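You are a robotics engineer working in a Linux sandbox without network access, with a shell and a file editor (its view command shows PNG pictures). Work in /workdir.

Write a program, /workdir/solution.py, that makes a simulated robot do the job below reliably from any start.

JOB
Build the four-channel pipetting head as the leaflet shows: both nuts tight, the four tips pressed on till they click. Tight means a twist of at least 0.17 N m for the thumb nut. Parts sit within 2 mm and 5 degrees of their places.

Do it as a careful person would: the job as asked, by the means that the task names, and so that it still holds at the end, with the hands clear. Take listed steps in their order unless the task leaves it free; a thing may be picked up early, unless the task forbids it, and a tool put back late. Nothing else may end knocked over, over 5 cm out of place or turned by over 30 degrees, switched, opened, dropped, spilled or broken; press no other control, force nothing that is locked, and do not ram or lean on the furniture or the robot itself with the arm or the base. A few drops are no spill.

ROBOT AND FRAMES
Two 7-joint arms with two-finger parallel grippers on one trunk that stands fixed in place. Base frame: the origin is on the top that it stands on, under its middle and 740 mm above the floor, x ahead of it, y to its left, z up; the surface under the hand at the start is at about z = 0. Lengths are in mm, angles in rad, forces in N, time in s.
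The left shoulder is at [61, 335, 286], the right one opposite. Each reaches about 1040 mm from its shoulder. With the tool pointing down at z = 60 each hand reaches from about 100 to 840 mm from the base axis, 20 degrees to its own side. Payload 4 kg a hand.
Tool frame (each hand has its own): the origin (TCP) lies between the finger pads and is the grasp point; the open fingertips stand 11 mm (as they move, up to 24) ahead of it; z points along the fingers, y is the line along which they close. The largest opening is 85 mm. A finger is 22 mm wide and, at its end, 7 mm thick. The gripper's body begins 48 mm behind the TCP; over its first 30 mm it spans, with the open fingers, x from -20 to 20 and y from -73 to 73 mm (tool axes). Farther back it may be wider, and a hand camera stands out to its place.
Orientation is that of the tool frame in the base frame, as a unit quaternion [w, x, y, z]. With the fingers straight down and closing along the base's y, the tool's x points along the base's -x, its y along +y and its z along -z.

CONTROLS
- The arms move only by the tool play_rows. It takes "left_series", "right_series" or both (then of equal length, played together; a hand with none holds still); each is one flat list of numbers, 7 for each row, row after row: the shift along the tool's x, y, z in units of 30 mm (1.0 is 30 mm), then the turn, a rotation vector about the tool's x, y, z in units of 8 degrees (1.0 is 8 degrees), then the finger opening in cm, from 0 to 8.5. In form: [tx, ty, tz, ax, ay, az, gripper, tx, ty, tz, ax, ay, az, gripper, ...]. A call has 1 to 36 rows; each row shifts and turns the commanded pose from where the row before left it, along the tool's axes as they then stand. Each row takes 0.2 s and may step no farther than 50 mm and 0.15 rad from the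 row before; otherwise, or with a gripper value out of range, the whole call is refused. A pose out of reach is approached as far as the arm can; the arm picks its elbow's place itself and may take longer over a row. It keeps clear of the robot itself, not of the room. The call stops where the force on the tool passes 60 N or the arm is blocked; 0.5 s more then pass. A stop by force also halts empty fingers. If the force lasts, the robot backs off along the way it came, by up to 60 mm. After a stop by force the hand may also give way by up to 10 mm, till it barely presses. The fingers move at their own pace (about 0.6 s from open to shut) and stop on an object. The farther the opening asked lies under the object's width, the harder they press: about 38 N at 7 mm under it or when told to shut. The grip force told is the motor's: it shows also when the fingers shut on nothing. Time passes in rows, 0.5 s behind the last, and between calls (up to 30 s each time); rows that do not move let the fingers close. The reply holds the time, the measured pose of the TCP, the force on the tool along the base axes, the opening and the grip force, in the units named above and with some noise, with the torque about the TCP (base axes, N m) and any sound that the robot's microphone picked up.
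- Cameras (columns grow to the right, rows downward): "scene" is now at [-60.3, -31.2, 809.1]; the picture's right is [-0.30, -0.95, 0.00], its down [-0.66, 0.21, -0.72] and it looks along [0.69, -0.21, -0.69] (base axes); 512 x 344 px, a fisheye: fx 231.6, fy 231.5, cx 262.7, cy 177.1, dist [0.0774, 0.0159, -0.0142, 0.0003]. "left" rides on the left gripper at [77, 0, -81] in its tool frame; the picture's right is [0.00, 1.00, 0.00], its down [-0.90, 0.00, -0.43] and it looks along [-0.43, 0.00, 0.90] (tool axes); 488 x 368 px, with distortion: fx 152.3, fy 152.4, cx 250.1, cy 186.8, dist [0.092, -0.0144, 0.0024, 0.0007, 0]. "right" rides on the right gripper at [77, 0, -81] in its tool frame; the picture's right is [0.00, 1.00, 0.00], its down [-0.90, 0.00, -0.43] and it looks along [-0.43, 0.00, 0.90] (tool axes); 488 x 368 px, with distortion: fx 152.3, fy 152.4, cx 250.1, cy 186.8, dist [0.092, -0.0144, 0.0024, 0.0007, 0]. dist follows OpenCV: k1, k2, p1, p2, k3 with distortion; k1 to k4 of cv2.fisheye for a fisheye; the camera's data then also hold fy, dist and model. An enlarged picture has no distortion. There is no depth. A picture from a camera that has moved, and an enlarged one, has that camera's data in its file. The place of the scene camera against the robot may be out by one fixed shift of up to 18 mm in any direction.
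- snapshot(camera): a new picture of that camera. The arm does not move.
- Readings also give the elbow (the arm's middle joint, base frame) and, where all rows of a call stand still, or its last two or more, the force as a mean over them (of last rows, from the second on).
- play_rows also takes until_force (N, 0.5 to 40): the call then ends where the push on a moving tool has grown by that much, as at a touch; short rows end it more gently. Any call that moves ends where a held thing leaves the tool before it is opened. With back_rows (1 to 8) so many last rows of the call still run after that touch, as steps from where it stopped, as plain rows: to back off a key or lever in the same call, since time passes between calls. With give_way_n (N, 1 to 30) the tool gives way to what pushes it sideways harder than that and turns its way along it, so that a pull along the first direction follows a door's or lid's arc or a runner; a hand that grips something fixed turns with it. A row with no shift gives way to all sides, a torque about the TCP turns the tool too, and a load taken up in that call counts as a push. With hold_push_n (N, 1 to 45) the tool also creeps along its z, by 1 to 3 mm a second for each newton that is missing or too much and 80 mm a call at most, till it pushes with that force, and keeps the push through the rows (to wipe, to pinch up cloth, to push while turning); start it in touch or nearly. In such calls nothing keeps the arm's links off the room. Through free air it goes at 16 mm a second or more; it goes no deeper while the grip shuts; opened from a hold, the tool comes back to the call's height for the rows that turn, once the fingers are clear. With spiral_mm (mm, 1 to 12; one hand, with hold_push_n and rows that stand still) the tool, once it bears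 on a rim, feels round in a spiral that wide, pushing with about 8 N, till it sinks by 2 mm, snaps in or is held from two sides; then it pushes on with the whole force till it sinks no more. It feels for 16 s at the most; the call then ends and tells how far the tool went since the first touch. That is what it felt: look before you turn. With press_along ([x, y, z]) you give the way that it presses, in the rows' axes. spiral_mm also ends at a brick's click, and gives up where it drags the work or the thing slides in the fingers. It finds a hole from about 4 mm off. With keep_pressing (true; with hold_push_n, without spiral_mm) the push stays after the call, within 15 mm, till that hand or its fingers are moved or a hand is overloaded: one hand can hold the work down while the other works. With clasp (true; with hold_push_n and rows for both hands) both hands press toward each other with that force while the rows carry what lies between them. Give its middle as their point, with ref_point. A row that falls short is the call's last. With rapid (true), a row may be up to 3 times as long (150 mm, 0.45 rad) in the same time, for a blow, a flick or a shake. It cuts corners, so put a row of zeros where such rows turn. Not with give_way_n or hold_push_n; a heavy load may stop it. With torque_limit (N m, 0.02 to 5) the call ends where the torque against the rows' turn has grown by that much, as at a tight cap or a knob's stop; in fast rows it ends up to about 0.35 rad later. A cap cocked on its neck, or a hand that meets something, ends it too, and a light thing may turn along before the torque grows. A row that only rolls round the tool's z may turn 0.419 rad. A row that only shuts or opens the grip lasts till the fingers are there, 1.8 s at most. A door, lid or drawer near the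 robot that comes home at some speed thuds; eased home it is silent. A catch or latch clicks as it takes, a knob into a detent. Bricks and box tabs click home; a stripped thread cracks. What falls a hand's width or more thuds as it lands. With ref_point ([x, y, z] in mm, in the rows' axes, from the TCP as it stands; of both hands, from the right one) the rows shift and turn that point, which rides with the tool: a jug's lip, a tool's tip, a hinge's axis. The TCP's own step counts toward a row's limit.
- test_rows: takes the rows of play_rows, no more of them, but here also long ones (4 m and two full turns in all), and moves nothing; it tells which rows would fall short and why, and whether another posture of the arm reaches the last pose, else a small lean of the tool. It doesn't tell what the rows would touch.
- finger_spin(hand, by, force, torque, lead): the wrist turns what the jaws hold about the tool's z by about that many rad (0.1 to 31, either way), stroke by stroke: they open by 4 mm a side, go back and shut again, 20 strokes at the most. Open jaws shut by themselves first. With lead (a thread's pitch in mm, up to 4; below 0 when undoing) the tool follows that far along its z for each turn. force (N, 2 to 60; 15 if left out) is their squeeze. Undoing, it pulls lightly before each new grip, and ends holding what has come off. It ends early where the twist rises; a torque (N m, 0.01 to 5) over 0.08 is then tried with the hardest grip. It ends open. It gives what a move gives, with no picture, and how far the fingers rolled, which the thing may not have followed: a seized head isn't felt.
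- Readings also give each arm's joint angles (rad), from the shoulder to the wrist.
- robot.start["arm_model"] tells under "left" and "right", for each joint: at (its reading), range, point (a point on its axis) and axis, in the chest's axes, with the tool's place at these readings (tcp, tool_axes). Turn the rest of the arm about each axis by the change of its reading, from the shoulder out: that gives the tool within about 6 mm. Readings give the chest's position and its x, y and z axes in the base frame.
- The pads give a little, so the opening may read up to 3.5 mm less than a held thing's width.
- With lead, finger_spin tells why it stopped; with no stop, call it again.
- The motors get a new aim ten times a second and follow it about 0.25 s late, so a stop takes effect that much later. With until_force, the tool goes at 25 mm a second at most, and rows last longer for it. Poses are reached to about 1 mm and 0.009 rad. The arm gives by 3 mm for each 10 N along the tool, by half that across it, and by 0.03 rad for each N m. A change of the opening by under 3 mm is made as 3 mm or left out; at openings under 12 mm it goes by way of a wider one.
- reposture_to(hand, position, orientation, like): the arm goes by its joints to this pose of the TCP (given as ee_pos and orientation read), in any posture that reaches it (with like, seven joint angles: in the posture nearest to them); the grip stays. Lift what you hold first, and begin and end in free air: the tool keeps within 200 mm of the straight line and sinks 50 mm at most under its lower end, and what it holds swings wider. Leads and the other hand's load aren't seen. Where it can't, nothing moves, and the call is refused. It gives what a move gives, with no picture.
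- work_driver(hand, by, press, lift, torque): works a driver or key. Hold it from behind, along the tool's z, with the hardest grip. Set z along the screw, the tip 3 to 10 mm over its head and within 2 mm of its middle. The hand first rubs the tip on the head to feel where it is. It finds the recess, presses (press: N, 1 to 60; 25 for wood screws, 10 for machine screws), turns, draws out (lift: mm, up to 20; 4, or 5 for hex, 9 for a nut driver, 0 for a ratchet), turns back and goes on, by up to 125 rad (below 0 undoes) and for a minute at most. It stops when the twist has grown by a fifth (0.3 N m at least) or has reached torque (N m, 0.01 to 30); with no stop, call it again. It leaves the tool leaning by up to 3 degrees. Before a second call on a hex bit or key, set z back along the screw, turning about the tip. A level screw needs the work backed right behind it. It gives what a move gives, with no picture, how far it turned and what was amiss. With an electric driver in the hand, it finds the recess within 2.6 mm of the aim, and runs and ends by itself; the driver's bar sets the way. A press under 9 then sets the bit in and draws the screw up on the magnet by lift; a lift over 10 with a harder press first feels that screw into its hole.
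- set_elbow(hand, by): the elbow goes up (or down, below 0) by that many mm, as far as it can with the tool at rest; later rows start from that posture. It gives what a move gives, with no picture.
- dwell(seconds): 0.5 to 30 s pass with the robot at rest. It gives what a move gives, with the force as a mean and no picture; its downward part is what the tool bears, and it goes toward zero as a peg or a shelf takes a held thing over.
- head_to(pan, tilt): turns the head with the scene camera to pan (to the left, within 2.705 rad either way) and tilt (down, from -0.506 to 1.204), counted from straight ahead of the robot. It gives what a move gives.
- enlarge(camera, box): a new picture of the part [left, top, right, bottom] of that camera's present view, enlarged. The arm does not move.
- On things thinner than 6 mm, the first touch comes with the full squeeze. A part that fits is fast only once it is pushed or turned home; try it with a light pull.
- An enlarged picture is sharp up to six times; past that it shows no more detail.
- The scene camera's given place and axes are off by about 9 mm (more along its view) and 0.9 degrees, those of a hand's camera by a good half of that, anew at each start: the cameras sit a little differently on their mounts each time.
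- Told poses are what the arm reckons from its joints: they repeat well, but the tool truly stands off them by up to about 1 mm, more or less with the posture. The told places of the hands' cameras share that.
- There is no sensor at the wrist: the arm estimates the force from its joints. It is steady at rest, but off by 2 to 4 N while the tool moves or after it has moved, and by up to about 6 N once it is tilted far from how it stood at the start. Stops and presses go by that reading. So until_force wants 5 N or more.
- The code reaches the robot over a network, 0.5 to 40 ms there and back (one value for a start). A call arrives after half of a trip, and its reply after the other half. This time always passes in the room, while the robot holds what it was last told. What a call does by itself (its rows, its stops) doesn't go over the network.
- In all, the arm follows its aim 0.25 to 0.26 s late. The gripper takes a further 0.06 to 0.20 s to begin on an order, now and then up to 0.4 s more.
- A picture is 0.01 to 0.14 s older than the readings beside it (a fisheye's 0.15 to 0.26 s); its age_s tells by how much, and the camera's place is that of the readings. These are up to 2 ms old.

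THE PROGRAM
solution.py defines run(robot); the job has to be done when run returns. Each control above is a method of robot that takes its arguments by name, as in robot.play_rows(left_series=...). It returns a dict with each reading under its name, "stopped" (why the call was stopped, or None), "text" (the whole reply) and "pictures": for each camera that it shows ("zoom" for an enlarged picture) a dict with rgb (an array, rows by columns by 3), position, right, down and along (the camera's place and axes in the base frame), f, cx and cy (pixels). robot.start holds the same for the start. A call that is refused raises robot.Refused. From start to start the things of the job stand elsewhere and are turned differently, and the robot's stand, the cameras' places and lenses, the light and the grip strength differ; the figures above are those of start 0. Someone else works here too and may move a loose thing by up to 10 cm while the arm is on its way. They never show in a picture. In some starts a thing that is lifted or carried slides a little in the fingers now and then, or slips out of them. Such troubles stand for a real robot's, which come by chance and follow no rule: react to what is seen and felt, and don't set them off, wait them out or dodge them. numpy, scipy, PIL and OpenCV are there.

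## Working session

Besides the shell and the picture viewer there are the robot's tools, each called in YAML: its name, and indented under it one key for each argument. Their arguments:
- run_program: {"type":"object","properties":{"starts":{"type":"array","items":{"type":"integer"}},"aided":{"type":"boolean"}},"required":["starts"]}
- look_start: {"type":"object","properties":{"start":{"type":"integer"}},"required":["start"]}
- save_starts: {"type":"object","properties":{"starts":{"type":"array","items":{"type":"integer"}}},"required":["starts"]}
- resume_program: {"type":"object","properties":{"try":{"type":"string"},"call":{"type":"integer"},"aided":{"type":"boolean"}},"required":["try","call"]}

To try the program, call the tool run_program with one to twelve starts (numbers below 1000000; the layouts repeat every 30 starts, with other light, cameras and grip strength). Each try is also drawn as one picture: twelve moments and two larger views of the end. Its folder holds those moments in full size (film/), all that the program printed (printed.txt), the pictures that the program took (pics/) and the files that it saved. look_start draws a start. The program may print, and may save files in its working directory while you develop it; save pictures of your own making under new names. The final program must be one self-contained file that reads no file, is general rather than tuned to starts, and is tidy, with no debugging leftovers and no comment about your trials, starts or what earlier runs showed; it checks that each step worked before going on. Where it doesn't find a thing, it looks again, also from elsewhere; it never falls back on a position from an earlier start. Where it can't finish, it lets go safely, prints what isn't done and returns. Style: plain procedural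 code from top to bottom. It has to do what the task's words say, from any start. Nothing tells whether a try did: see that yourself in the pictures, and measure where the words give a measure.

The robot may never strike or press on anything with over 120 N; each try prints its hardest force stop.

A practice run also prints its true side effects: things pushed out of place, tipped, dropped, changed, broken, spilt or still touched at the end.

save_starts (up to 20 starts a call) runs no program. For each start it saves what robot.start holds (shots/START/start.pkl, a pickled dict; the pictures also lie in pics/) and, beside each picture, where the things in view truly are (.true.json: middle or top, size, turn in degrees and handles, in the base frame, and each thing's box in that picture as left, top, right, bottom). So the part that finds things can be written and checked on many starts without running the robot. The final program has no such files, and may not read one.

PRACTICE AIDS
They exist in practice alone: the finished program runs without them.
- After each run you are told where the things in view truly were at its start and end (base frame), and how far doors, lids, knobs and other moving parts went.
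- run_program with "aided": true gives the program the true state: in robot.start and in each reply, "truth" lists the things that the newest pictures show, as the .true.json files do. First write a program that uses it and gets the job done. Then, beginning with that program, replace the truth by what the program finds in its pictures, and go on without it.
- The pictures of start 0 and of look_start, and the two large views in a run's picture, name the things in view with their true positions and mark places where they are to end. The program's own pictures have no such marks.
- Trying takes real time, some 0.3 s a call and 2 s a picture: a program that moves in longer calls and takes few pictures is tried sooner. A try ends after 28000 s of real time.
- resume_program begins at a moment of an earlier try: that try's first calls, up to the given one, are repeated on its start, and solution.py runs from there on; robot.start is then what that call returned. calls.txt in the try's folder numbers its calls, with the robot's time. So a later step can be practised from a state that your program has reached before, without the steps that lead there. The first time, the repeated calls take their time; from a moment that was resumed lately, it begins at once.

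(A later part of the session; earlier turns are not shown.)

```bash
cd /workdir && cat src/c_vision.py
```

```text
# ---------------------------------------------------------------- pictures

def make_view(rgb, camera, told, f, centre):
    """A pinhole picture; told is the camera's pose as the robot reckons it, stress the extra weight of level edges."""
    light = cv2.GaussianBlur(np.log(np.arange(12, 268, dtype=np.float32))[rgb], (0, 0), 0.8)
    return SimpleNamespace(rgb=rgb, light=light, camera=camera, told=told, f=f, centre=np.array(centre, float),
                           hidden=np.zeros(rgb.shape[:2], np.uint8), maps={}, masked={}, stress=0.0)


def told_pose(picture):
    pose = np.eye(4)
    pose[:3] = np.transpose([picture[key] for key in ("right", "down", "along", "position")])
    return frame(pose[:3, 3], turn_of(pose))


def camera_pose(job, view):
    return view.told @ job.correction[view.camera]


def project(job, view, points):
    local = apply(inverse(camera_pose(job, view)), points)
    return local[..., :2] / np.maximum(local[..., 2:], 1.0) * view.f + view.centre


def point_seen(job, view, pixel, height):
    """The point at this height that a pixel shows."""
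    camera = camera_pose(job, view)
    ray = camera[:3, :3] @ [*(pixel - view.centre), view.f]
    return camera[:3, 3] + ray * (height - camera[2, 3]) / ray[2]


def pixel_size(job, view, point):
    return max(apply(inverse(camera_pose(job, view)), point)[2], 20.0) / view.f


def lens_matrix(f, fy, centre):
    return np.array([[f, 0, centre[0]], [0, fy, centre[1]], [0, 0, 1]])


def look_at(job, camera, point, width):
    """An enlarged picture, about so many mm wide around the point."""
    lens = job.lens[camera]
    eye = told_pose(lens) if camera == "scene" else measured(job, camera) @ job.mount[camera] @ job.correction[camera]
    local = np.maximum(apply(inverse(eye), point), [-np.inf, -np.inf, 20.0])
    model = cv2.fisheye if lens.get("model") == "fisheye" else cv2
    pixel = model.projectPoints(local.reshape(1, 1, 3), np.zeros(3), np.zeros(3),
                                lens_matrix(lens["f"], lens.get("fy", lens["f"]), (lens["cx"], lens["cy"])),
                                np.array(lens.get("dist", [0] * 4), float))[0].ravel()
    size = np.array(lens["rgb"].shape[1::-1])
    half = np.clip(width / 2 * lens["f"] / size_of(local), size[0] / 14, size[1] / 2 - 1)
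    pixel = np.clip(pixel, half, size - half)
    box = [float(edge) for edge in (*(pixel - half), *(pixel + half))]
    picture = job.robot.enlarge(camera=camera, box=box)["pictures"]["zoom"]
    told = told_pose(picture)
    if camera in HANDS:  # The hand moves by its own readings, so its camera is placed by them too.
        told[:3, 3] = job.reading[camera + "_ee_pos"] - told[:3, :3] @ inverse(job.mount[camera])[:3, 3]
    return make_view(picture["rgb"], camera, told, picture["f"], (picture["cx"], picture["cy"]))


def stitch(tiles):
    """Joins the scene camera's pictures into one that looks straight down on the table."""
    told = frame(tiles[0].told[:3, 3], np.pi * unit(np.array([1.0, -1.0, 0.0])))
    scale, size = 0.75, (1840, 1200)
    f, centre = told[2, 3] / scale, (np.array([690, 820]) - told[1::-1, 3]) / scale
    total, weight = np.zeros((*size[::-1], 3), np.float32), np.full(size[::-1], 1e-6, np.float32)
    for tile in tiles:
        warp = lens_matrix(f, f, centre) @ (inverse(told) @ tile.told)[:3, :3] @ np.linalg.inv(
            lens_matrix(tile.f, tile.f, tile.centre))
        share = cv2.warpPerspective(np.outer(*map(np.bartlett, tile.rgb.shape[:2])).astype(np.float32) ** 2, warp, size)
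        warped = cv2.warpPerspective(tile.rgb, warp, size, None, cv2.INTER_CUBIC, cv2.BORDER_REPLICATE)
        total += share[..., None] * warped
        weight += share
    return make_view((total / weight[..., None]).round().astype(np.uint8), "scene", told, f, centre)


def overview(job):
    for hand in HANDS:
        park(job, hand)
    return stitch([look_at(job, "scene", (x, y, 0), 370) for x in (50, 350, 650) for y in (-560, -290, 0, 290, 560)])


def note_table_colour(job, views):
    """The table fills most of these pictures, and is lighter than most of what else they show."""
    colours = np.vstack([view.light[::4, ::4].reshape(-1, 3) for view in views])
    ranked = colours[np.argsort(colours.sum(axis=1))]
    job.table_colour[views[0].camera] = np.median(ranked[int(0.45 * len(ranked)):int(0.85 * len(ranked))], axis=0)


def hide(job, view, thing):
    """Takes a known thing out of the picture. What lies flat stays in it, since parts may stand on it, and so
    does the leaflet's lower end, since they may show against it."""
    for solid in [(0, 175, 212, 125, 0, -120, 0)] if thing.kind == "leaflet" else thing.solids:
        points = np.linspace(*np.split(apply(thing.pose, rim_of(solid)), 2), 12).reshape(-1, 3)
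        points = points[apply(inverse(camera_pose(job, view)), points)[:, 2] > 30]
        if len(points) and (thing.kind not in SUPPORTS or solid[6] > 30):
            hull = cv2.convexHull(project(job, view, points).astype(np.int32))
            cv2.fillConvexPoly(view.hidden, hull, 1)
            cv2.polylines(view.hidden, [hull], True, 1, 5)
    view.masked = {}


# ---------------------------------------------------------------- outlines
# An outline is an array of rows (point, tangent, shade). Shade 1 means that the picture is darker to the tangent's
# left, seen from above; 0 that either side may be.

def circle(centre, radius, gap, shade=0):
    angle = all_round(max(4, int(2 * np.pi * radius / gap)))
    cos, sin, zero = np.cos(angle), np.sin(angle), np.zeros_like(angle)
    return np.column_stack([centre + radius * np.column_stack([cos, sin, zero]), -sin, cos, zero, zero + shade])


def segment(start, end, gap, shade=0):
    start, end = np.array(start, float), np.array(end, float)
    count = max(1, int(size_of(end - start) / gap))
    points = start + (np.arange(count)[:, None] + 0.5) / count * (end - start)
    return np.column_stack([points, np.tile([*unit(end - start), shade], (count, 1))])


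def slab_outline(length, width, low, high, eye, gap, shade=0):
    """The top edges of a slab and the foot of each side that faces the eye."""
    edges = []
    for x, y in ((1, 0), (0, 1), (-1, 0), (0, -1)):
        middle = np.array([x * length, y * width, 0]) / 2
        half = np.array([-y * (length - 9), x * (width - 9), 0]) / 2
        facing = (eye - middle) @ [x, y, 0] > 0
        if facing and low is not None:
            edges.append(segment(middle - half + low * UP, middle + half + low * UP, gap, shade))
        edges.append(segment(middle - half + high * UP, middle + half + high * UP, gap, 0 if facing else shade))
    return np.vstack(edges)


@lru_cache(None)
def section_of(kind):
    """Where a round part is solid, by height and radius in tenths of a mm."""
    section = np.zeros((900, 130), np.uint8)
    cv2.fillPoly(section, [np.round(np.array(PROFILE[kind]) * 10).astype(np.int32) + [0, 10]], 1)
    section = cv2.copyMakeBorder(section, 0, 0, 2, 0, cv2.BORDER_REFLECT)
    return cv2.erode(section, np.ones((3, 3), np.uint8))[:, 2:]


def round_outline(kind, eye, gap):
    """The rims and flanks of a round part that the eye can see."""
    profile = np.array(PROFILE[kind], float)
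    edges = []
    for before, here, after in zip(np.roll(profile, 1, 0), profile, np.roll(profile, -1, 0)):
        if here[0] > 0 and unit(here - before) @ unit(after - here) < 0.9:
            edges.append(circle(here[1] * UP, here[0], gap))
        wide, rise = after - here
        if rise > 2:
            cosine = (here[0] + wide / rise * (eye[2] - here[1])) / max(np.hypot(*eye[:2]), 1e-6)
            spacing = gap / max(size_of(unit(eye - here[1] * UP)[:2]), 0.2)
            for sign in (-1, 1) if abs(cosine) < 1 else ():
                out = toward(heading(eye) + sign * np.arccos(cosine))
                edges.append(segment(here[0] * out + here[1] * UP, after[0] * out + after[1] * UP, spacing))
    edges = np.vstack(edges)
    rays = edges[:, None, :3] + unit(eye - edges[:, None, :3]) * np.geomspace(0.4, 90, 36)[:, None]
    across = np.clip(np.hypot(rays[..., 0], rays[..., 1]) * 10 + 0.5, 0, 129).astype(int)
    along = np.clip(rays[..., 2] * 10 + 10.5, 0, 899).astype(int)
    return edges[~section_of(kind)[along, across].any(axis=1)]


def outline(kind, eye, gap):
    """What an eye at this place, in the thing's own frame, sees of it."""
    if kind in PROFILE:
        return round_outline(kind, eye, gap)
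    if kind in PLATE_HOLES:
        channel, stud = PLATE_HOLES[kind]
        holes = [circle([x, 0, 8], stud if x in STUDS else channel, gap) for x in CHANNELS + STUDS]
        return np.vstack([slab_outline(184, 30, 0, 8, eye, 2 * gap), *holes])
    if kind == "rack":
        return slab_outline(180, 100, 0, 12, eye, 2 * gap, 1)
    if kind == "leaflet":
        corners = [(-211, 150, 0), (-211, 0, 0), (211, 0, 0), (211, 150, 0)]
        return np.vstack([segment(start, end, 2 * gap) for start, end in zip(corners, corners[1:])])
    if kind == "wall":
        return segment((-600, 0, 0), (600, 0, 0), 3 * gap)
    holes = [circle([x, 0, 30], 7.95, gap, 1) for x in CHANNELS]
    plate, block = slab_outline(229.7, 79.7, 0, 6.7, eye, 2 * gap, 1), slab_outline(184, 36, None, 30, eye, 2 * gap)
    return np.vstack([plate, block, *holes])


def placed_outline(job, view, kind, pose, pixels=3.0):
    """The outline in the base frame, with points some pixels apart, and the unit normals in the picture."""
    eye = apply(inverse(pose), camera_pose(job, view)[:3, 3])
    edges = outline(kind, eye, max(0.5, pixels * pixel_size(job, view, pose[:3, 3])))
    cells = project(job, view, apply(pose, edges[:, :3])) // (0.8 * pixels)
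    edges = edges[np.unique(cells @ [1, 1e5], return_index=True)[1]]
    points = apply(pose, edges[:, :3])
    along = unit(project(job, view, points + 0.01 * edges[:, 3:6] @ pose[:3, :3].T) - project(job, view, points))
    return points, along[:, ::-1] * [-1, 1], edges[:, 6]


@lru_cache(None)
def body_points(kind):
    """Points at which a thing shows its own colour."""
    if kind == "wall":
        return np.array([(x, 0, 40) for x in range(-600, 601, 50)])
    if kind in PROFILE:
        return np.vstack([rim_of(solid, 0.7)[::2] for solid in SOLIDS[kind][:2]])
    return rim_of(SOLIDS[kind][0], 0.85)[16:]


# ---------------------------------------------------------------- matching outlines to pictures

def edge_map(view):
    """The edges of a picture, as (cos, sin) of twice their angle."""
    xx = yy = xy = 0
    for channel in cv2.split(view.light):
        dx, dy = cv2.Sobel(channel, -1, 1, 0, scale=1 / 8), cv2.Sobel(channel, -1, 0, 1, scale=1 / 8)
        xx, yy, xy = xx + dx * dx, yy + dy * dy, xy + dx * dy
    return np.dstack([xx - yy, 2 * xy]) / (xx + yy + 6 * np.median(xx + yy) + 0.012 ** 2)[..., None]


def tint_map(job, view, kind):
    """How well each pixel has a kind's colour, from 0 to 1."""
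    mix = np.array([[1, -1, 0], [0, -1, 1], [1 / 3, 1 / 3, 1 / 3]])
    colour = cv2.split(cv2.transform(view.light, np.column_stack([mix, -mix @ job.table_colour[view.camera]])))
    within = (reduce(np.minimum, (np.minimum(value - low, high - value) for value, (low, high) in zip(colour, ranges)))
              for ranges in TINT[kind])
    return reduce(np.maximum, within).clip(-0.04, 0.04) / 0.08 + 0.5


def picture_map(job, view, name, blur):
    """The "edges" of a picture, its "open" parts or those with a kind's colour, without what is hidden."""
    if name not in view.maps:
        if name == "open":
            view.maps[name] = np.ones_like(view.hidden)
        else:
            view.maps[name] = (edge_map(view) if name == "edges" else tint_map(job, view, name)).astype(np.float16)
    if (name, blur) not in view.masked:
        shown = view.maps[name].astype(np.float32)
        shown[view.hidden > 0] = 0
        shown = cv2.GaussianBlur(shown, (0, 0), blur)
        shown[[0, -1]] = shown[:, [0, -1]] = 0
        view.masked = {**dict(list(view.masked.items())[-11:]), (name, blur): shown}
    return view.masked[name, blur]


def sample(job, view, name, blur, points):
    shown = picture_map(job, view, name, blur)
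    pixels = np.rint(project(job, view, points)).astype(int)
    return shown[pixels[..., 1].clip(0, shown.shape[0] - 1), pixels[..., 0].clip(0, shown.shape[1] - 1)]


def scores(job, views, kind, pose, shifts=np.zeros((1, 3)), blur=1.0, balance=0.0):
    """How well the pictures show the thing, by its edges and its colour, from 0 to 1, for each shift of the pose.
    With a balance of 1 its ends count as much as its long sides, so that mere stripes score nothing."""
    total = 0.0
    for view in views:
        points, normals, _ = placed_outline(job, view, kind, pose, 1.5 + 1.5 * blur)
        double = np.column_stack([normals[:, 0] ** 2 - normals[:, 1] ** 2, 2 * normals[:, 0] * normals[:, 1]])
        weights = 1 + view.stress * normals[:, 1:] ** 2 - balance * double @ double.mean(axis=0)[:, None]
        seen = sample(job, view, "edges", blur, points + shifts[:, None])
        edges = np.einsum("spk,pk->s", seen, double * weights / weights.sum())
        tint = sample(job, view, kind, blur, apply(pose, body_points(kind)) + shifts[:, None]).mean(axis=1)
        shown = np.maximum(sample(job, view, "open", blur, points[::3] + shifts[:, None]).mean(axis=1), 0.7)
        total += edges / shown * (0.3 + 0.7 * np.minimum(1.3 * tint / shown, 1))
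    return total / len(views)


def search(job, views, kind, poses, reach, count=1, axes=((1, 0, 0), (0, 1, 0)), pitch=None):
    """The best few of the poses, each shifted within reach along the axes, as (score, pose)."""
    size = min(pixel_size(job, view, poses[0][:3, 3]) for view in views)
    pitch = pitch or max(size, reach / 14)
    marks = np.arange(-np.ceil(reach / pitch), np.ceil(reach / pitch) + 1) * pitch
    shifts = np.array(list(product(marks, repeat=len(axes)))) @ np.array(axes, float)
    shifts = shifts[size_of(shifts) <= reach + pitch / 2]
    found, blur = [], float(max(1, round(0.6 * pitch / size)))
    for pose in poses:
        merit = np.concatenate([scores(job, views, kind, pose, shifts[first:first + 3000], blur)
                                for first in range(0, len(shifts), 3000)])
        for _ in range(min(count, 3)):
            found.append((float(merit.max()), shifted(pose, shifts[merit.argmax()])))
            merit[size_of(shifts - shifts[merit.argmax()]) < 4 * pitch] = 0
    return best_first(found)[:count]


def nearest_edges(view, pixels, normals, shade, reach):
    """How far along each normal the picture's edge lies, in pixels, and how much that is to be trusted."""
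    marks = np.arange(-reach - 1, reach + 1.01, 0.5)
    strip = 0
    for aside in (-1.5, 0, 1.5):
        spots = (pixels + aside * normals[:, ::-1] * [1, -1])[:, None] + marks[:, None] * normals[:, None]
        strip += cv2.remap(view.light, spots.astype(np.float32), None, cv2.INTER_CUBIC, None, cv2.BORDER_REPLICATE) / 3
    change = strip[:, 2:] - strip[:, :-2]
    strength = np.where(shade[:, None] * change.sum(axis=2) < 0, 0, size_of(change))
    left, middle, right = strength[:, :-2], strength[:, 1:-1], strength[:, 2:]
    nearness = np.exp(-0.85 * (marks[2:-2] / reach) ** 2)
    merit = np.where((middle > left) & (middle >= right), np.sqrt(middle) * nearness, 0)
    pick = np.arange(len(pixels)), merit.argmax(axis=1)
    offset = marks[2:-2][pick[1]] + (left - right)[pick] / np.minimum((left - 2 * middle + right)[pick], -1e-9) / 4
    inside = np.all((pixels > 3) & (pixels < np.array(view.hidden.shape[::-1]) - 4), axis=1)
    inside[inside] = view.hidden[tuple(pixels[inside].astype(int).T[::-1])] == 0
    trust = inside * (merit[pick] > 0) * (middle[pick] > 0.02) * np.minimum(middle[pick] / 0.08, 1)
    return np.where(trust > 0, offset, 0), trust


def fit(job, views, kind, pose, free, reaches=(5, 3, 2, 2), calibrate=False):
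    """Fits the pose to the pictures' edges and gives (score, pose). free lists the twists (shift, turn about the
    thing's middle) allowed, each as long as it is likely to be. With calibrate, the camera's place is fitted too."""
    free = np.array(free, float).reshape(-1, 6)
    mount = np.diag([8, 8, 8, 0.012, 0.012, 0.012]) if calibrate else np.zeros((0, 6))
    total = np.zeros(len(free) + len(mount))
    for reach in reaches:
        slopes, offsets, trusts = [], [], []
        pivot = middle_of(kind, pose) if kind in PLACES else pose[:3, 3]
        for view in views:
            points, normals, shade = placed_outline(job, view, kind, pose)
            pixels = project(job, view, points)
            offset, trust = nearest_edges(view, pixels, normals, shade, reach)
            camera = camera_pose(job, view)
            flows = [twist[:3] + np.cross(twist[3:], points - pivot) for twist in free]
            flows += [-camera[:3, :3] @ twist[:3] - np.cross(camera[:3, :3] @ twist[3:], points - camera[:3, 3])
                      for twist in mount]
            moved = project(job, view, points + 1e-3 * np.array(flows))
            slopes.append(((moved - pixels) * normals).sum(axis=2).T / 1e-3)
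            offsets.append(offset)
            trusts.append(trust)
        slope, offset, trust = np.vstack(slopes), np.concatenate(offsets), np.concatenate(trusts)
        change = np.zeros(len(total))
        for _ in range(8):
            weight = trust / (1 + ((offset - slope @ change) / max(0.6, reach / 4)) ** 2)
            change = np.linalg.solve(slope.T @ (slope * weight[:, None]) + 4 * np.eye(len(total)),
                                     slope.T @ (weight * offset) - 4 * total)
        total += change
        twist = change[:len(free)] @ free
        pose = frame(pivot + twist[:3], twist[3:]) @ shifted(pose, -pivot)
        if calibrate:
            twist = change[len(free):] @ mount
            job.correction[views[0].camera] = job.correction[views[0].camera] @ frame(twist[:3], twist[3:])
    return float(scores(job, views, kind, pose)[0]), pose


def twists(shifts=(), turns=()):
    return [[*shift, 0, 0, 0] for shift in shifts] + [[0, 0, 0, *turn] for turn in turns]


SLIDE = twists([(5, 0, 0), (0, 5, 0)])
SLIDE_AND_TURN = SLIDE + twists(turns=[(0, 0, 0.1)])
ANY_WAY = twists(5 * np.eye(3), 0.2 * np.eye(3))


def best_first(entries):
    return sorted(entries, key=lambda entry: -entry[0])


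def best_of(entries):
    return max(entries, key=lambda entry: entry[0], default=(0.0, None))
```

```bash
cd /workdir && cat src/d_survey.py src/e_plan.py
```

```text
# ---------------------------------------------------------------- finding the things

def find_flat(job, view, kind, centre, reach, height=0.0, free=SLIDE_AND_TURN):
    """The best match of a flat thing, turned any way, as (score, pose)."""
    poses = [frame((centre[0], centre[1], height), (0, 0, yaw)) for yaw in np.arange(0, np.pi, 0.07)]
    rough = search(job, [view], kind, poses, reach, 20, pitch=7.0)
    near = [search(job, [view], kind, [pose @ spin(yaw) for yaw in (-0.03, 0, 0.03)], 9, pitch=1.5)[0]
            for _, pose in rough]
    return best_of(fit(job, [view], kind, pose, free) for _, pose in best_first(near)[:4])


def hide_known(job, view, things):
    for thing in things + [link for hand in HANDS if hand != view.camera for link in arm_links(job, hand)]:
        hide(job, view, thing)


def find_surroundings(job, view):
    """Notes the leaflet behind the head and the walls round the table."""
    base = things_of(job, "base")[0].pose
    hide_known(job, view, job.things)
    leaning = frame(turn=(np.pi / 3, 0, 0))
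    poses = [base @ frame((0, 220, 4), yaw * UP) @ leaning for yaw in np.arange(-0.3, 0.31, 0.03)]
    score, pose = best_of(fit(job, [view], "leaflet", pose, SLIDE_AND_TURN, (9, 6, 4, 2))
                          for _, pose in search(job, [view], "leaflet", poses, 220, 4, pitch=6.0))
    if score < 0.2:
        raise Trouble("the leaflet is not to be seen")
    hide(job, view, add_thing(job, "leaflet", pose))
    for turn in (0, np.pi / 2, -np.pi / 2):
        poses = [base @ spin(turn + yaw) @ frame((0, 560, 0)) for yaw in np.arange(-0.12, 0.121, 0.01)]
        pose = search(job, [view], "wall", poses, 200, axes=[poses[12][:3, 1]], pitch=4.0)[0][1]
        face = apply(pose, body_points("wall"))
        if sample(job, view, "wall", 3.0, face).sum() > 0.5 * sample(job, view, "open", 3.0, face).sum() + 1:
            hide(job, view, add_thing(job, "wall", pose))


def attitudes(kind, middle, fallen):
    """The ways in which a round part may rest with its middle at a point. A long one only leans after a fall."""
    squat = kind in FALLS_BACK
    turns = [(0, 0)] + [(np.pi, 0)] * (kind == "nut")
    turns += [(LYING_TILT.get(kind, np.pi / 2), yaw)
              for yaw in np.arange(0, np.pi if kind == "ring" else 2 * np.pi, np.pi / (6 if squat else 14))]
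    turns += [(tilt, yaw) for tilt in ((0.5, 1.0) if squat else (0.25, 0.6, 1.1, 2.05) if fallen else ())
              for yaw in np.arange(0, 2 * np.pi, np.pi / (4 if squat else 4 + 8 * np.sin(tilt)))]
    to_foot = frame(-height_of(kind) / 2 * UP)
    return [frame(middle, yaw * UP) @ frame(turn=(0, tilt, 0)) @ to_foot for tilt, yaw in turns]


def likely_poses(job, view, kind, poses, reach, count):
    """The best few of these rough poses of a round part, each shifted within reach and turned a little."""
    found = []
    for _, pose in search(job, [view], kind, poses, reach, 2 * count):
        middle = middle_of(kind, pose)
        turned = [frame(middle, yaw * UP) @ shifted(pose, -middle) for yaw in (0, -0.08, 0.08)]
        found += search(job, [view], kind, turned, 4, pitch=max(1.0, pixel_size(job, view, middle)))
    return [pose for _, pose in best_first(found)[:count]]


def support_under(job, point):
    """The height of the highest flat support at a point."""
    return max(top for thing in job.things if thing.kind in SUPPORTS for x, y, length, width, _, _, top in thing.solids
               if np.all(np.abs(apply(inverse(thing.pose), point)[:2] - [x, y]) < [length, width]))


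def resting(job, view, kind, pose, floor=None):
    """The pose moved along the line of sight till the part rests on what is under it."""
    middle, lowest = middle_of(kind, pose), lowest_point(kind, pose)
    pixel, rise = project(job, view, middle), middle[2] - lowest[2]
    if floor is None:
        floor = support_under(job, point_seen(job, view, pixel, rise + 4) + lowest - middle)
    return shifted(pose, point_seen(job, view, pixel, rise + floor) - middle)


def is_unchanged(job, points):
    """Whether the scene camera has just shown that nothing new lies at these points."""
    return job.unchanged is not None and sample(job, job.unchanged, "open", 1.0, points).mean() > 0.3


def corners_in(job, view):
    """The points at which edges of several directions meet: those of small things, rather than of long sides."""
    blur = 3.0 / pixel_size(job, view, point_seen(job, view, np.array(view.hidden.shape[::-1]) / 2, 0))
    edges = picture_map(job, view, "edges", 1.0)
    mixed = cv2.GaussianBlur(size_of(edges), (0, 0), blur) - size_of(cv2.GaussianBlur(edges, (0, 0), blur))
    peaks = (mixed == cv2.dilate(mixed, np.ones((int(8 * blur),) * 2, np.uint8))) & (mixed > np.median(mixed) + 0.07)
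    points = [point_seen(job, view, pixel, 10) for pixel in np.argwhere(peaks)[np.argsort(-mixed[peaks]), ::-1]]
    return [point for point in points if not is_unchanged(job, point)][:120]


def likeliness(job, view, kind, pose):
    """A round part's score, less for the rarer attitudes. A long one that has fallen must also show its ends."""
    if has_fallen(kind, pose):
        return scores(job, [view], kind, pose, balance=1.0)[0] - 0.05 * (abs(tilt_of(pose) - np.pi / 2) > 0.2)
    return scores(job, [view], kind, pose)[0] - 0.04 * (tilt_of(pose) > 0.1)


def round_candidates(job, view, kind, points):
    """Likely poses of a round part around the points, as (score, pose)."""
    found, reach = [], 8 + height_of(kind) / 2.5
    for middle in points:
        if sample(job, view, kind, 3.0, middle + 5 * AROUND).max() > 0.5:
            poses = [resting(job, view, kind, pose, 0) for pose in attitudes(kind, middle, job.unchanged is not None)]
            ray = unit(middle - camera_pose(job, view)[:3, 3])
            askew = [pose for pose in poses[1:] if kind in FALLS_BACK or abs(pose[:3, 2] @ ray) < 0.9]
            rough = likely_poses(job, view, kind, askew, reach, 3) + [search(job, [view], kind, poses[:1], reach)[0][1]]
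            rough = [resting(job, view, kind, pose) for pose in rough]
            fits = [fit(job, [view], kind, pose, SLIDE_AND_TURN if tilt_of(pose) > 0.1 else SLIDE) for pose in rough]
            found.append(best_of((likeliness(job, view, kind, pose), pose) for _, pose in fits))
    return found


def missing(job):
    counts = {"rack": 2, **{kind: len(places) for kind, places in PLACES.items()}}
    return [kind for kind, count in counts.items() if len(things_of(job, kind)) < count]


def is_free(job, kind, pose):
    """Whether a thing could be there: over the table and not within something else."""
    over_table = np.all(np.abs(apply(inverse(things_of(job, "base")[0].pose), pose[:3, 3])[:2]) < TABLE_REACH)
    others = [thing for thing in job.things if thing.kind != "rack" or kind not in IN_RACK]
    return over_table and gaps(others, pose[None], part_balls(kind, np.eye(4)) * [1, 1, 1, 0]).min() > -2.5


def take_best(job, view, candidates, least):
    """Notes the best of the (score, kind, pose), as far as things are missing and nothing else explains them.
    A place counts for less each time that a closer look has shown nothing there."""
    weighed = [(score - 0.1 * sum(size_of(middle_of(kind, pose) - place) < 30 for place in job.empty), kind, pose)
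               for score, kind, pose in candidates]
    for score, kind, pose in best_first(weighed):
        if kind in missing(job) and min(score, scores(job, [view], kind, pose)[0]) > least:
            if is_free(job, kind, pose) and not is_unchanged(job, part_balls(kind, pose)[:, :3]):
                hide(job, view, add_thing(job, kind, pose, view.camera))


def find_missing(job, view, least):
    """Looks in a picture for all the things that are not accounted for. A round part needs the least score given."""
    hide_known(job, view, job.things)
    centre = point_seen(job, view, np.array(view.hidden.shape[::-1]) / 2, 0)
    reach = 520 if view.camera == "scene" else 130
    for kind in [kind for kind in PLATE_HOLES if kind in missing(job)]:
        score, pose = find_flat(job, view, kind, centre, reach, ON_STAND)
        take_best(job, view, [(score, kind, pose)], 0.4)
    for guide, clamp in product(things_of(job, "guide"), things_of(job, "clamp")):
        apart = (clamp.pose - guide.pose)[:3, 3]
        if size_of(apart) < 70 and not things_of(job, "stand"):
            add_thing(job, "stand", shifted(guide.pose, apart / 2 - ON_STAND * UP), view.camera)
    base = things_of(job, "base")[0].pose
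    for around in apply(base, [(-280, 0, 0), (280, 0, 0)]) if view.camera == "scene" else [centre]:
        if "rack" in missing(job):
            score, pose = find_flat(job, view, "rack", around, min(reach, 240))
            take_best(job, view, [(score, "rack", pose)], 0.42)
    stored = [(kind, rack.pose @ frame((x, y, foot))) for kind, foot in IN_RACK.items() if kind in missing(job)
              for rack in things_of(job, "rack") for x, y in RACK_PLACES]
    take_best(job, view, [(score, kind, pose) for kind, place in stored
                          for score, pose in search(job, [view], kind, [place], 2.5)], 0.3)
    for kinds in (("ring", "nut", "tip"), ("cylinder", "piston")):
        points = corners_in(job, view)
        take_best(job, view, [(score, kind, pose) for kind in kinds if kind in missing(job)
                              for score, pose in round_candidates(job, view, kind, points)], least)


# ---------------------------------------------------------------- choosing grips and places
# A hold is a part's pose in the tool frame. A goal is (cost, pose of the part).

def hold_at(kind, lean, pad, height):
    """The hold in which the part's axis, leaning between the pads, meets a point (x, z) of them at this height."""
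    return frame((pad[0], 0, pad[1]), (0, lean, 0)) @ frame(turn=(np.pi, 0, 0)) @ frame(-height * UP)


def lean_of(hold):
    return np.arctan2(-hold[0, 2], -hold[2, 2])


@lru_cache(None)
def holds(kind, cramped):
    """The ways to hold a part, as (cost, hold), the plainest and firmest first. A cramped part may also be held
    nearer to its ends and by the pads' very corners."""
    width, low, high, heights = GRIP[kind]
    leans, asides, depths = (0, 0.25, 0.5, 0.8, 1.05, 1.3, 1.57, 2.1, 2.35), (0, -4, 4, -7, 7), (2, 3.2, 5, 8, 12)
    alongs, found = (0,), []
    if cramped and kind in PROFILE:
        low, high = (0, 50) if kind == "tip" else (low, high)
        leans, asides, depths = (*np.arange(0, 1.09, 0.09), *leans[5:]), range(-8, 9, 2), (2,)
        heights = np.linspace(low + 4, high - 1.5, 3 if kind in FALLS_BACK else 6)
    elif cramped:
        leans, depths, alongs = leans[:3], (1, 2, 3.2), range(-90, 91, 10)
    leans = np.unique([leans, np.negative(leans)])
    for lean, height, aside, depth, along in product(leans, heights, asides, depths, alongs):
        hold = hold_at(kind, lean, (aside, fingertip(width) - depth), height)
        x, _, z = apply(hold, np.outer(np.linspace(low, high, 60), UP)).T
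        contact = (high - low) * np.mean((np.abs(x) < 11) & (z > -13) & (z < fingertip(width)))
        if contact > (3.0 if cramped else 4.5):
            looseness = max(0, 1 - contact / min(high - low, 22))
            cost = 1.6 * abs(lean) + 0.08 * abs(aside) + 3 * looseness + abs(along) / 40
            found.append((cost, hold @ frame((along, 0, 0))))
    return sorted(found, key=lambda entry: entry[0])


def hardship(hand, poses, opening, things, moves=((0, 0),)):
    """The cost of each tool pose and the poses so many mm (back, up) from it; endless where one is barred."""
    costs = np.where(tilt_of(poses) > np.pi - 1.1, 0.0, np.inf)
    for back, up in moves:
        left = np.flatnonzero(np.isfinite(costs))
        if len(left):
            moved = shifted(poses[left], up * UP - back * poses[left, :3, 2])
            strains, gap = strain(hand, moved), gaps(things, moved, gripper_balls(opening))
            cost = 2 * strains ** 2 / len(moves) + np.exp(-gap / 4).sum(axis=0) * (0.3 if back or up else 1)
            costs[left] += np.where((strains < 0.97) & (gap.min(axis=0) > 0.7), cost, np.inf)
    return costs


def tool_poses(job, hand, kind, hold, goals, things):
    """The tool poses at which a part in this hold is at one of the goals, as (cost, pose), the easiest first."""
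    grips = np.array([spin(angle) @ inverse(hold) for angle in all_round(32 if kind in PROFILE else 2)])
    poses = np.concatenate([pose @ grips for _, pose in goals])
    costs = np.repeat([cost for cost, _ in goals], len(grips)) + hardship(
        hand, poses, GRIP[kind][0] + SPARE, things, ((0, 0), (20, 0), (HOVER, 0), (0, 20), (0, 50), (HOVER, 50)))
    poses, costs = poses[np.isfinite(costs)], costs[np.isfinite(costs)]
    if len(poses):
        sight = np.column_stack([np.linspace((9, 0, -2), (60, 0, -50 - HOVER), 9), np.full(9, 3)])
        costs += 0.6 * (gaps(things, poses, sight).min(axis=0) < 0)
        costs += 0.1 * size_of(poses[:, :3, 0] - job.aim[hand][:3, 0])
    return [(costs[index], poses[index]) for index in np.argsort(costs)]


def seat_of(base, kind, place):
    return base @ frame((place, 0, SEAT[kind]))


def free_spots(job, kind, things):
    """A few places on the bare table that have room for a part and are easy to reach."""
    base = things_of(job, "base")[0].pose
    spots = apply(base, [(x, y, 0) for x in range(-450, 451, 25) for y in range(-250, 251, 25)])
    room = room_at([thing for thing in things if thing.kind != "table"], spots + 12 * UP, 120.0)
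    needed = 45 if kind in PROFILE else 105
    spots, room = spots[room > needed], room[room > needed]
    costs = [min(strain(hand, tool_pose(hand, spot + 30 * UP, 0)) for hand in HANDS) for spot in spots]
    costs += size_of(spots - base[:3, 3]) / 300 + np.maximum(0, 200 - spots[:, 0]) / 100 - room / 70
    chosen = []
    while len(chosen) < 5 and np.isfinite(costs).any():
        chosen.append(spots[costs.argmin()])
        costs[size_of(spots - chosen[-1]) < 100] = np.inf
    return chosen


def standing_goals(kind, spots):
    """Poses in which a part stands on the table, or from which a squat one falls onto its foot."""
    ways = [(0, spin(yaw)) for yaw in ((0,) if kind in PROFILE else (0, 1, 2))]
    if kind in FALLS_BACK:
        ways += [(drop / 2, frame(drop * UP)) for drop in (3, 7)]
        ways += [(2, frame(5.5 * UP, yaw * UP) @ frame(turn=(0, FALLS_BACK[kind], 0))) for yaw in all_round(8)]
    if kind == "ring":
        ways += [(cost, way @ frame(height_of(kind) * UP, (np.pi, 0, 0))) for cost, way in ways]
    return [(cost, shifted(way, spot)) for spot in spots for cost, way in ways]


def lying_goals(job, kind, spots, things):
    """Poses in which a part lies on the table so that a leaning hand can take it, to stand it up."""
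    goals = []
    for spot, yaw in product(spots, all_round(8)):
        pose = frame(spot + (SOLIDS[kind][0][4] + 1) * UP, (0, 0, yaw)) @ frame(turn=(0, np.pi / 2, 0))
        pose = pose @ frame(-height_of(kind) / 2 * UP)
        hold = hold_at(kind, -0.8, (7, fingertip(GRIP[kind][0]) - 2), GRIP[kind][3][0])
        costs = [cost for hand in HANDS for cost, _ in tool_poses(job, hand, kind, hold, [(0, pose)], things)]
        goals += [(2 * min(costs), pose)] if costs else []
    return sorted(goals, key=lambda goal: goal[0])[:12]


def is_barred(job, hand, pose):
    """Whether a grasp much like this one has already gone wrong."""
    return any(np.abs((pose - barred)[:3] / [1, 1, 1, 60]).max() < 0.3 for barred in job.barred[hand])


def plans_for(job, thing, goals, most_lean, cramped=False):
    """Ways to take a thing up that let the hand put it at one of the goals, the cheapest first."""
    things, plans = [other for other in job.things if other is not thing], []
    for effort, hold in holds(thing.kind, cramped):
        if plans and effort + 1.2 > min(plan.cost for plan in plans):
            break
        for hand in HANDS if goals and abs(lean_of(hold)) < most_lean else ():
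            grasps = tool_poses(job, hand, thing.kind, hold, [(0, thing.pose)], things)
            grasps = [(cost, pose) for cost, pose in grasps if not is_barred(job, hand, pose)]
            for put_cost, _ in tool_poses(job, hand, thing.kind, hold, goals, things)[:1] if grasps else ():
                change_of_hands = -0.4 if thing.seen_by == hand else max(0, thing.looks - 1)
                cost = effort + grasps[0][0] + 0.5 * put_cost + change_of_hands
                plans.append(SimpleNamespace(cost=cost, hand=hand, grasp=grasps[0][1], goals=goals))
    return sorted(plans, key=lambda plan: plan.cost)


def best_plan(job, thing, seat=None):
    """Straight to its seat, if one is given and that can be done; else to stand or lay it on a free spot."""
    kind, things = thing.kind, [other for other in job.things if other is not thing]
    plans = plans_for(job, thing, [(0, seat)], MOST_LEAN) if seat is not None and tilt_of(thing.pose) < 0.1 else []
    direct = bool(plans)
    spots = [] if direct else free_spots(job, kind, things)
    for cramped in (False, True):
        plans = plans or plans_for(job, thing, standing_goals(kind, spots), np.pi if kind == "ring" else 1.1, cramped)
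        if not plans and kind in PROFILE and tilt_of(thing.pose) > 0.5:
            plans = plans_for(job, thing, lying_goals(job, kind, spots, things), np.pi, cramped)
    return SimpleNamespace(**vars(plans[0]), thing=thing, direct=direct) if plans else None


def go_to_easiest(job, choices, rest=3):
    """Takes a hand to the cheapest of the (cost, hand, pose) that it can get to, and tells which hand."""
    for cost, hand, pose in sorted(choices, key=lambda choice: choice[0])[:8]:
        path = np.isfinite(cost) and route(job, hand, pose)
        if path:
            move(job, hand, path, rest)
            return hand
    raise Trouble("no hand can get there")


def hover_over(job, point, distance):
    """Takes whichever hand has the easiest clear view of a place to where its camera is so far off, and tells which."""
    ways = [-UP] + [slant * toward(yaw) - UP for slant in (0.3, 0.7) for yaw in all_round(8)]
    choices = []
    for hand in HANDS:
        eye = job.mount[hand][:3, 3]
        poses = np.array([tool_pose(hand, point, roll, way) @ frame(-eye - distance * UP)
                          for way in ways for roll in (-1.4, -0.7, 0, 0.7, 1.4)])
        sight = np.linspace((*eye, 5), (*(eye + (distance - 100) * UP), distance / 7), 11)
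        costs = hardship(hand, poses, job.opening[hand], job.things) + 2 * (np.pi - tilt_of(poses)) ** 2
        costs += 2 * (gaps(job.things, poses, sight).min(axis=0) < 0)
        costs += size_of(poses[:, :3, 3] - job.aim[hand][:3, 3]) / 700
        choices += [(cost, hand, pose) for cost, pose in zip(costs, poses)]
    return go_to_easiest(job, choices)


def push_starts(job, thing, point, yaw):
    """The poses in which the shut fingers stand behind a part, to push this point of it in one direction."""
    behind = point - np.outer(np.arange(10, 130, 2), toward(yaw))
    behind = behind[np.argmax(room_at([thing], behind) > 16)]
    behind[2] = max(lowest_point(thing.kind, thing.pose)[2], point[2] - 7, support_under(job, point)) + 2.5
    return np.array([frame(behind + 11 * abs(lean) * UP, (yaw + turn) * UP) @ frame(turn=(0, np.pi + lean, 0))
                     @ frame(-fingertip(0) * UP) for turn in all_round(4) for lean in (0, -0.25, 0.25, -0.6, 0.6)])


def pushes(job, thing):
    """Ways to slide a part toward more room with the shut fingers, as (cost, hand, start, shift), the best first."""
    kind, others, found = thing.kind, [other for other in job.things if other is not thing], []
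    firm = [other for other in others if other.kind not in FALLS_BACK or not other.seen_by]
    on_the_table = [other for other in others if other.kind != "table"]
    axis = thing.pose[:3, 2 if kind in PROFILE else 0]
    end = 0 if kind in FALLS_BACK else 0.4 * height_of(kind) if kind in PROFILE else 70
    for along, yaw in product({-end, 0, end}, heading(axis) + all_round(16)):
        point, way = middle_of(kind, thing.pose) + along * axis, toward(yaw)
        slid = np.array([shifted(thing.pose, length * way + 2 * UP) for length in range(0, 70, 5)])
        gap = gaps(firm, slid, part_balls(kind, np.eye(4))).min(axis=0)
        longest = 5 * np.argmin([*(gap[1:] > min(-2, gap[0] - 1)), False])
        starts = push_starts(job, thing, point, yaw)
        for hand, length in product(HANDS, {longest, min(longest, 25)}) if longest >= 15 else ():
            room, shift = room_at(on_the_table, [point + length * way + 6 * UP], 100.0)[0], (length + 7) * way
            costs = hardship(hand, starts, 0.0, job.things, ((0, 0), (0, 20), (0, HOVER)))
            costs += 3 * (along != 0) - room / 10
            for share in (0.25, 0.5, 0.75, 1) if np.isfinite(costs).any() else ():
                costs += hardship(hand, shifted(starts, share * shift), 0.0, others, ((0, 0), (0, 25))) / 4
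            found += [(cost, hand, start, shift) for cost, start in zip(costs, starts) if np.isfinite(cost)]
    return sorted(found, key=lambda push: push[0])
```

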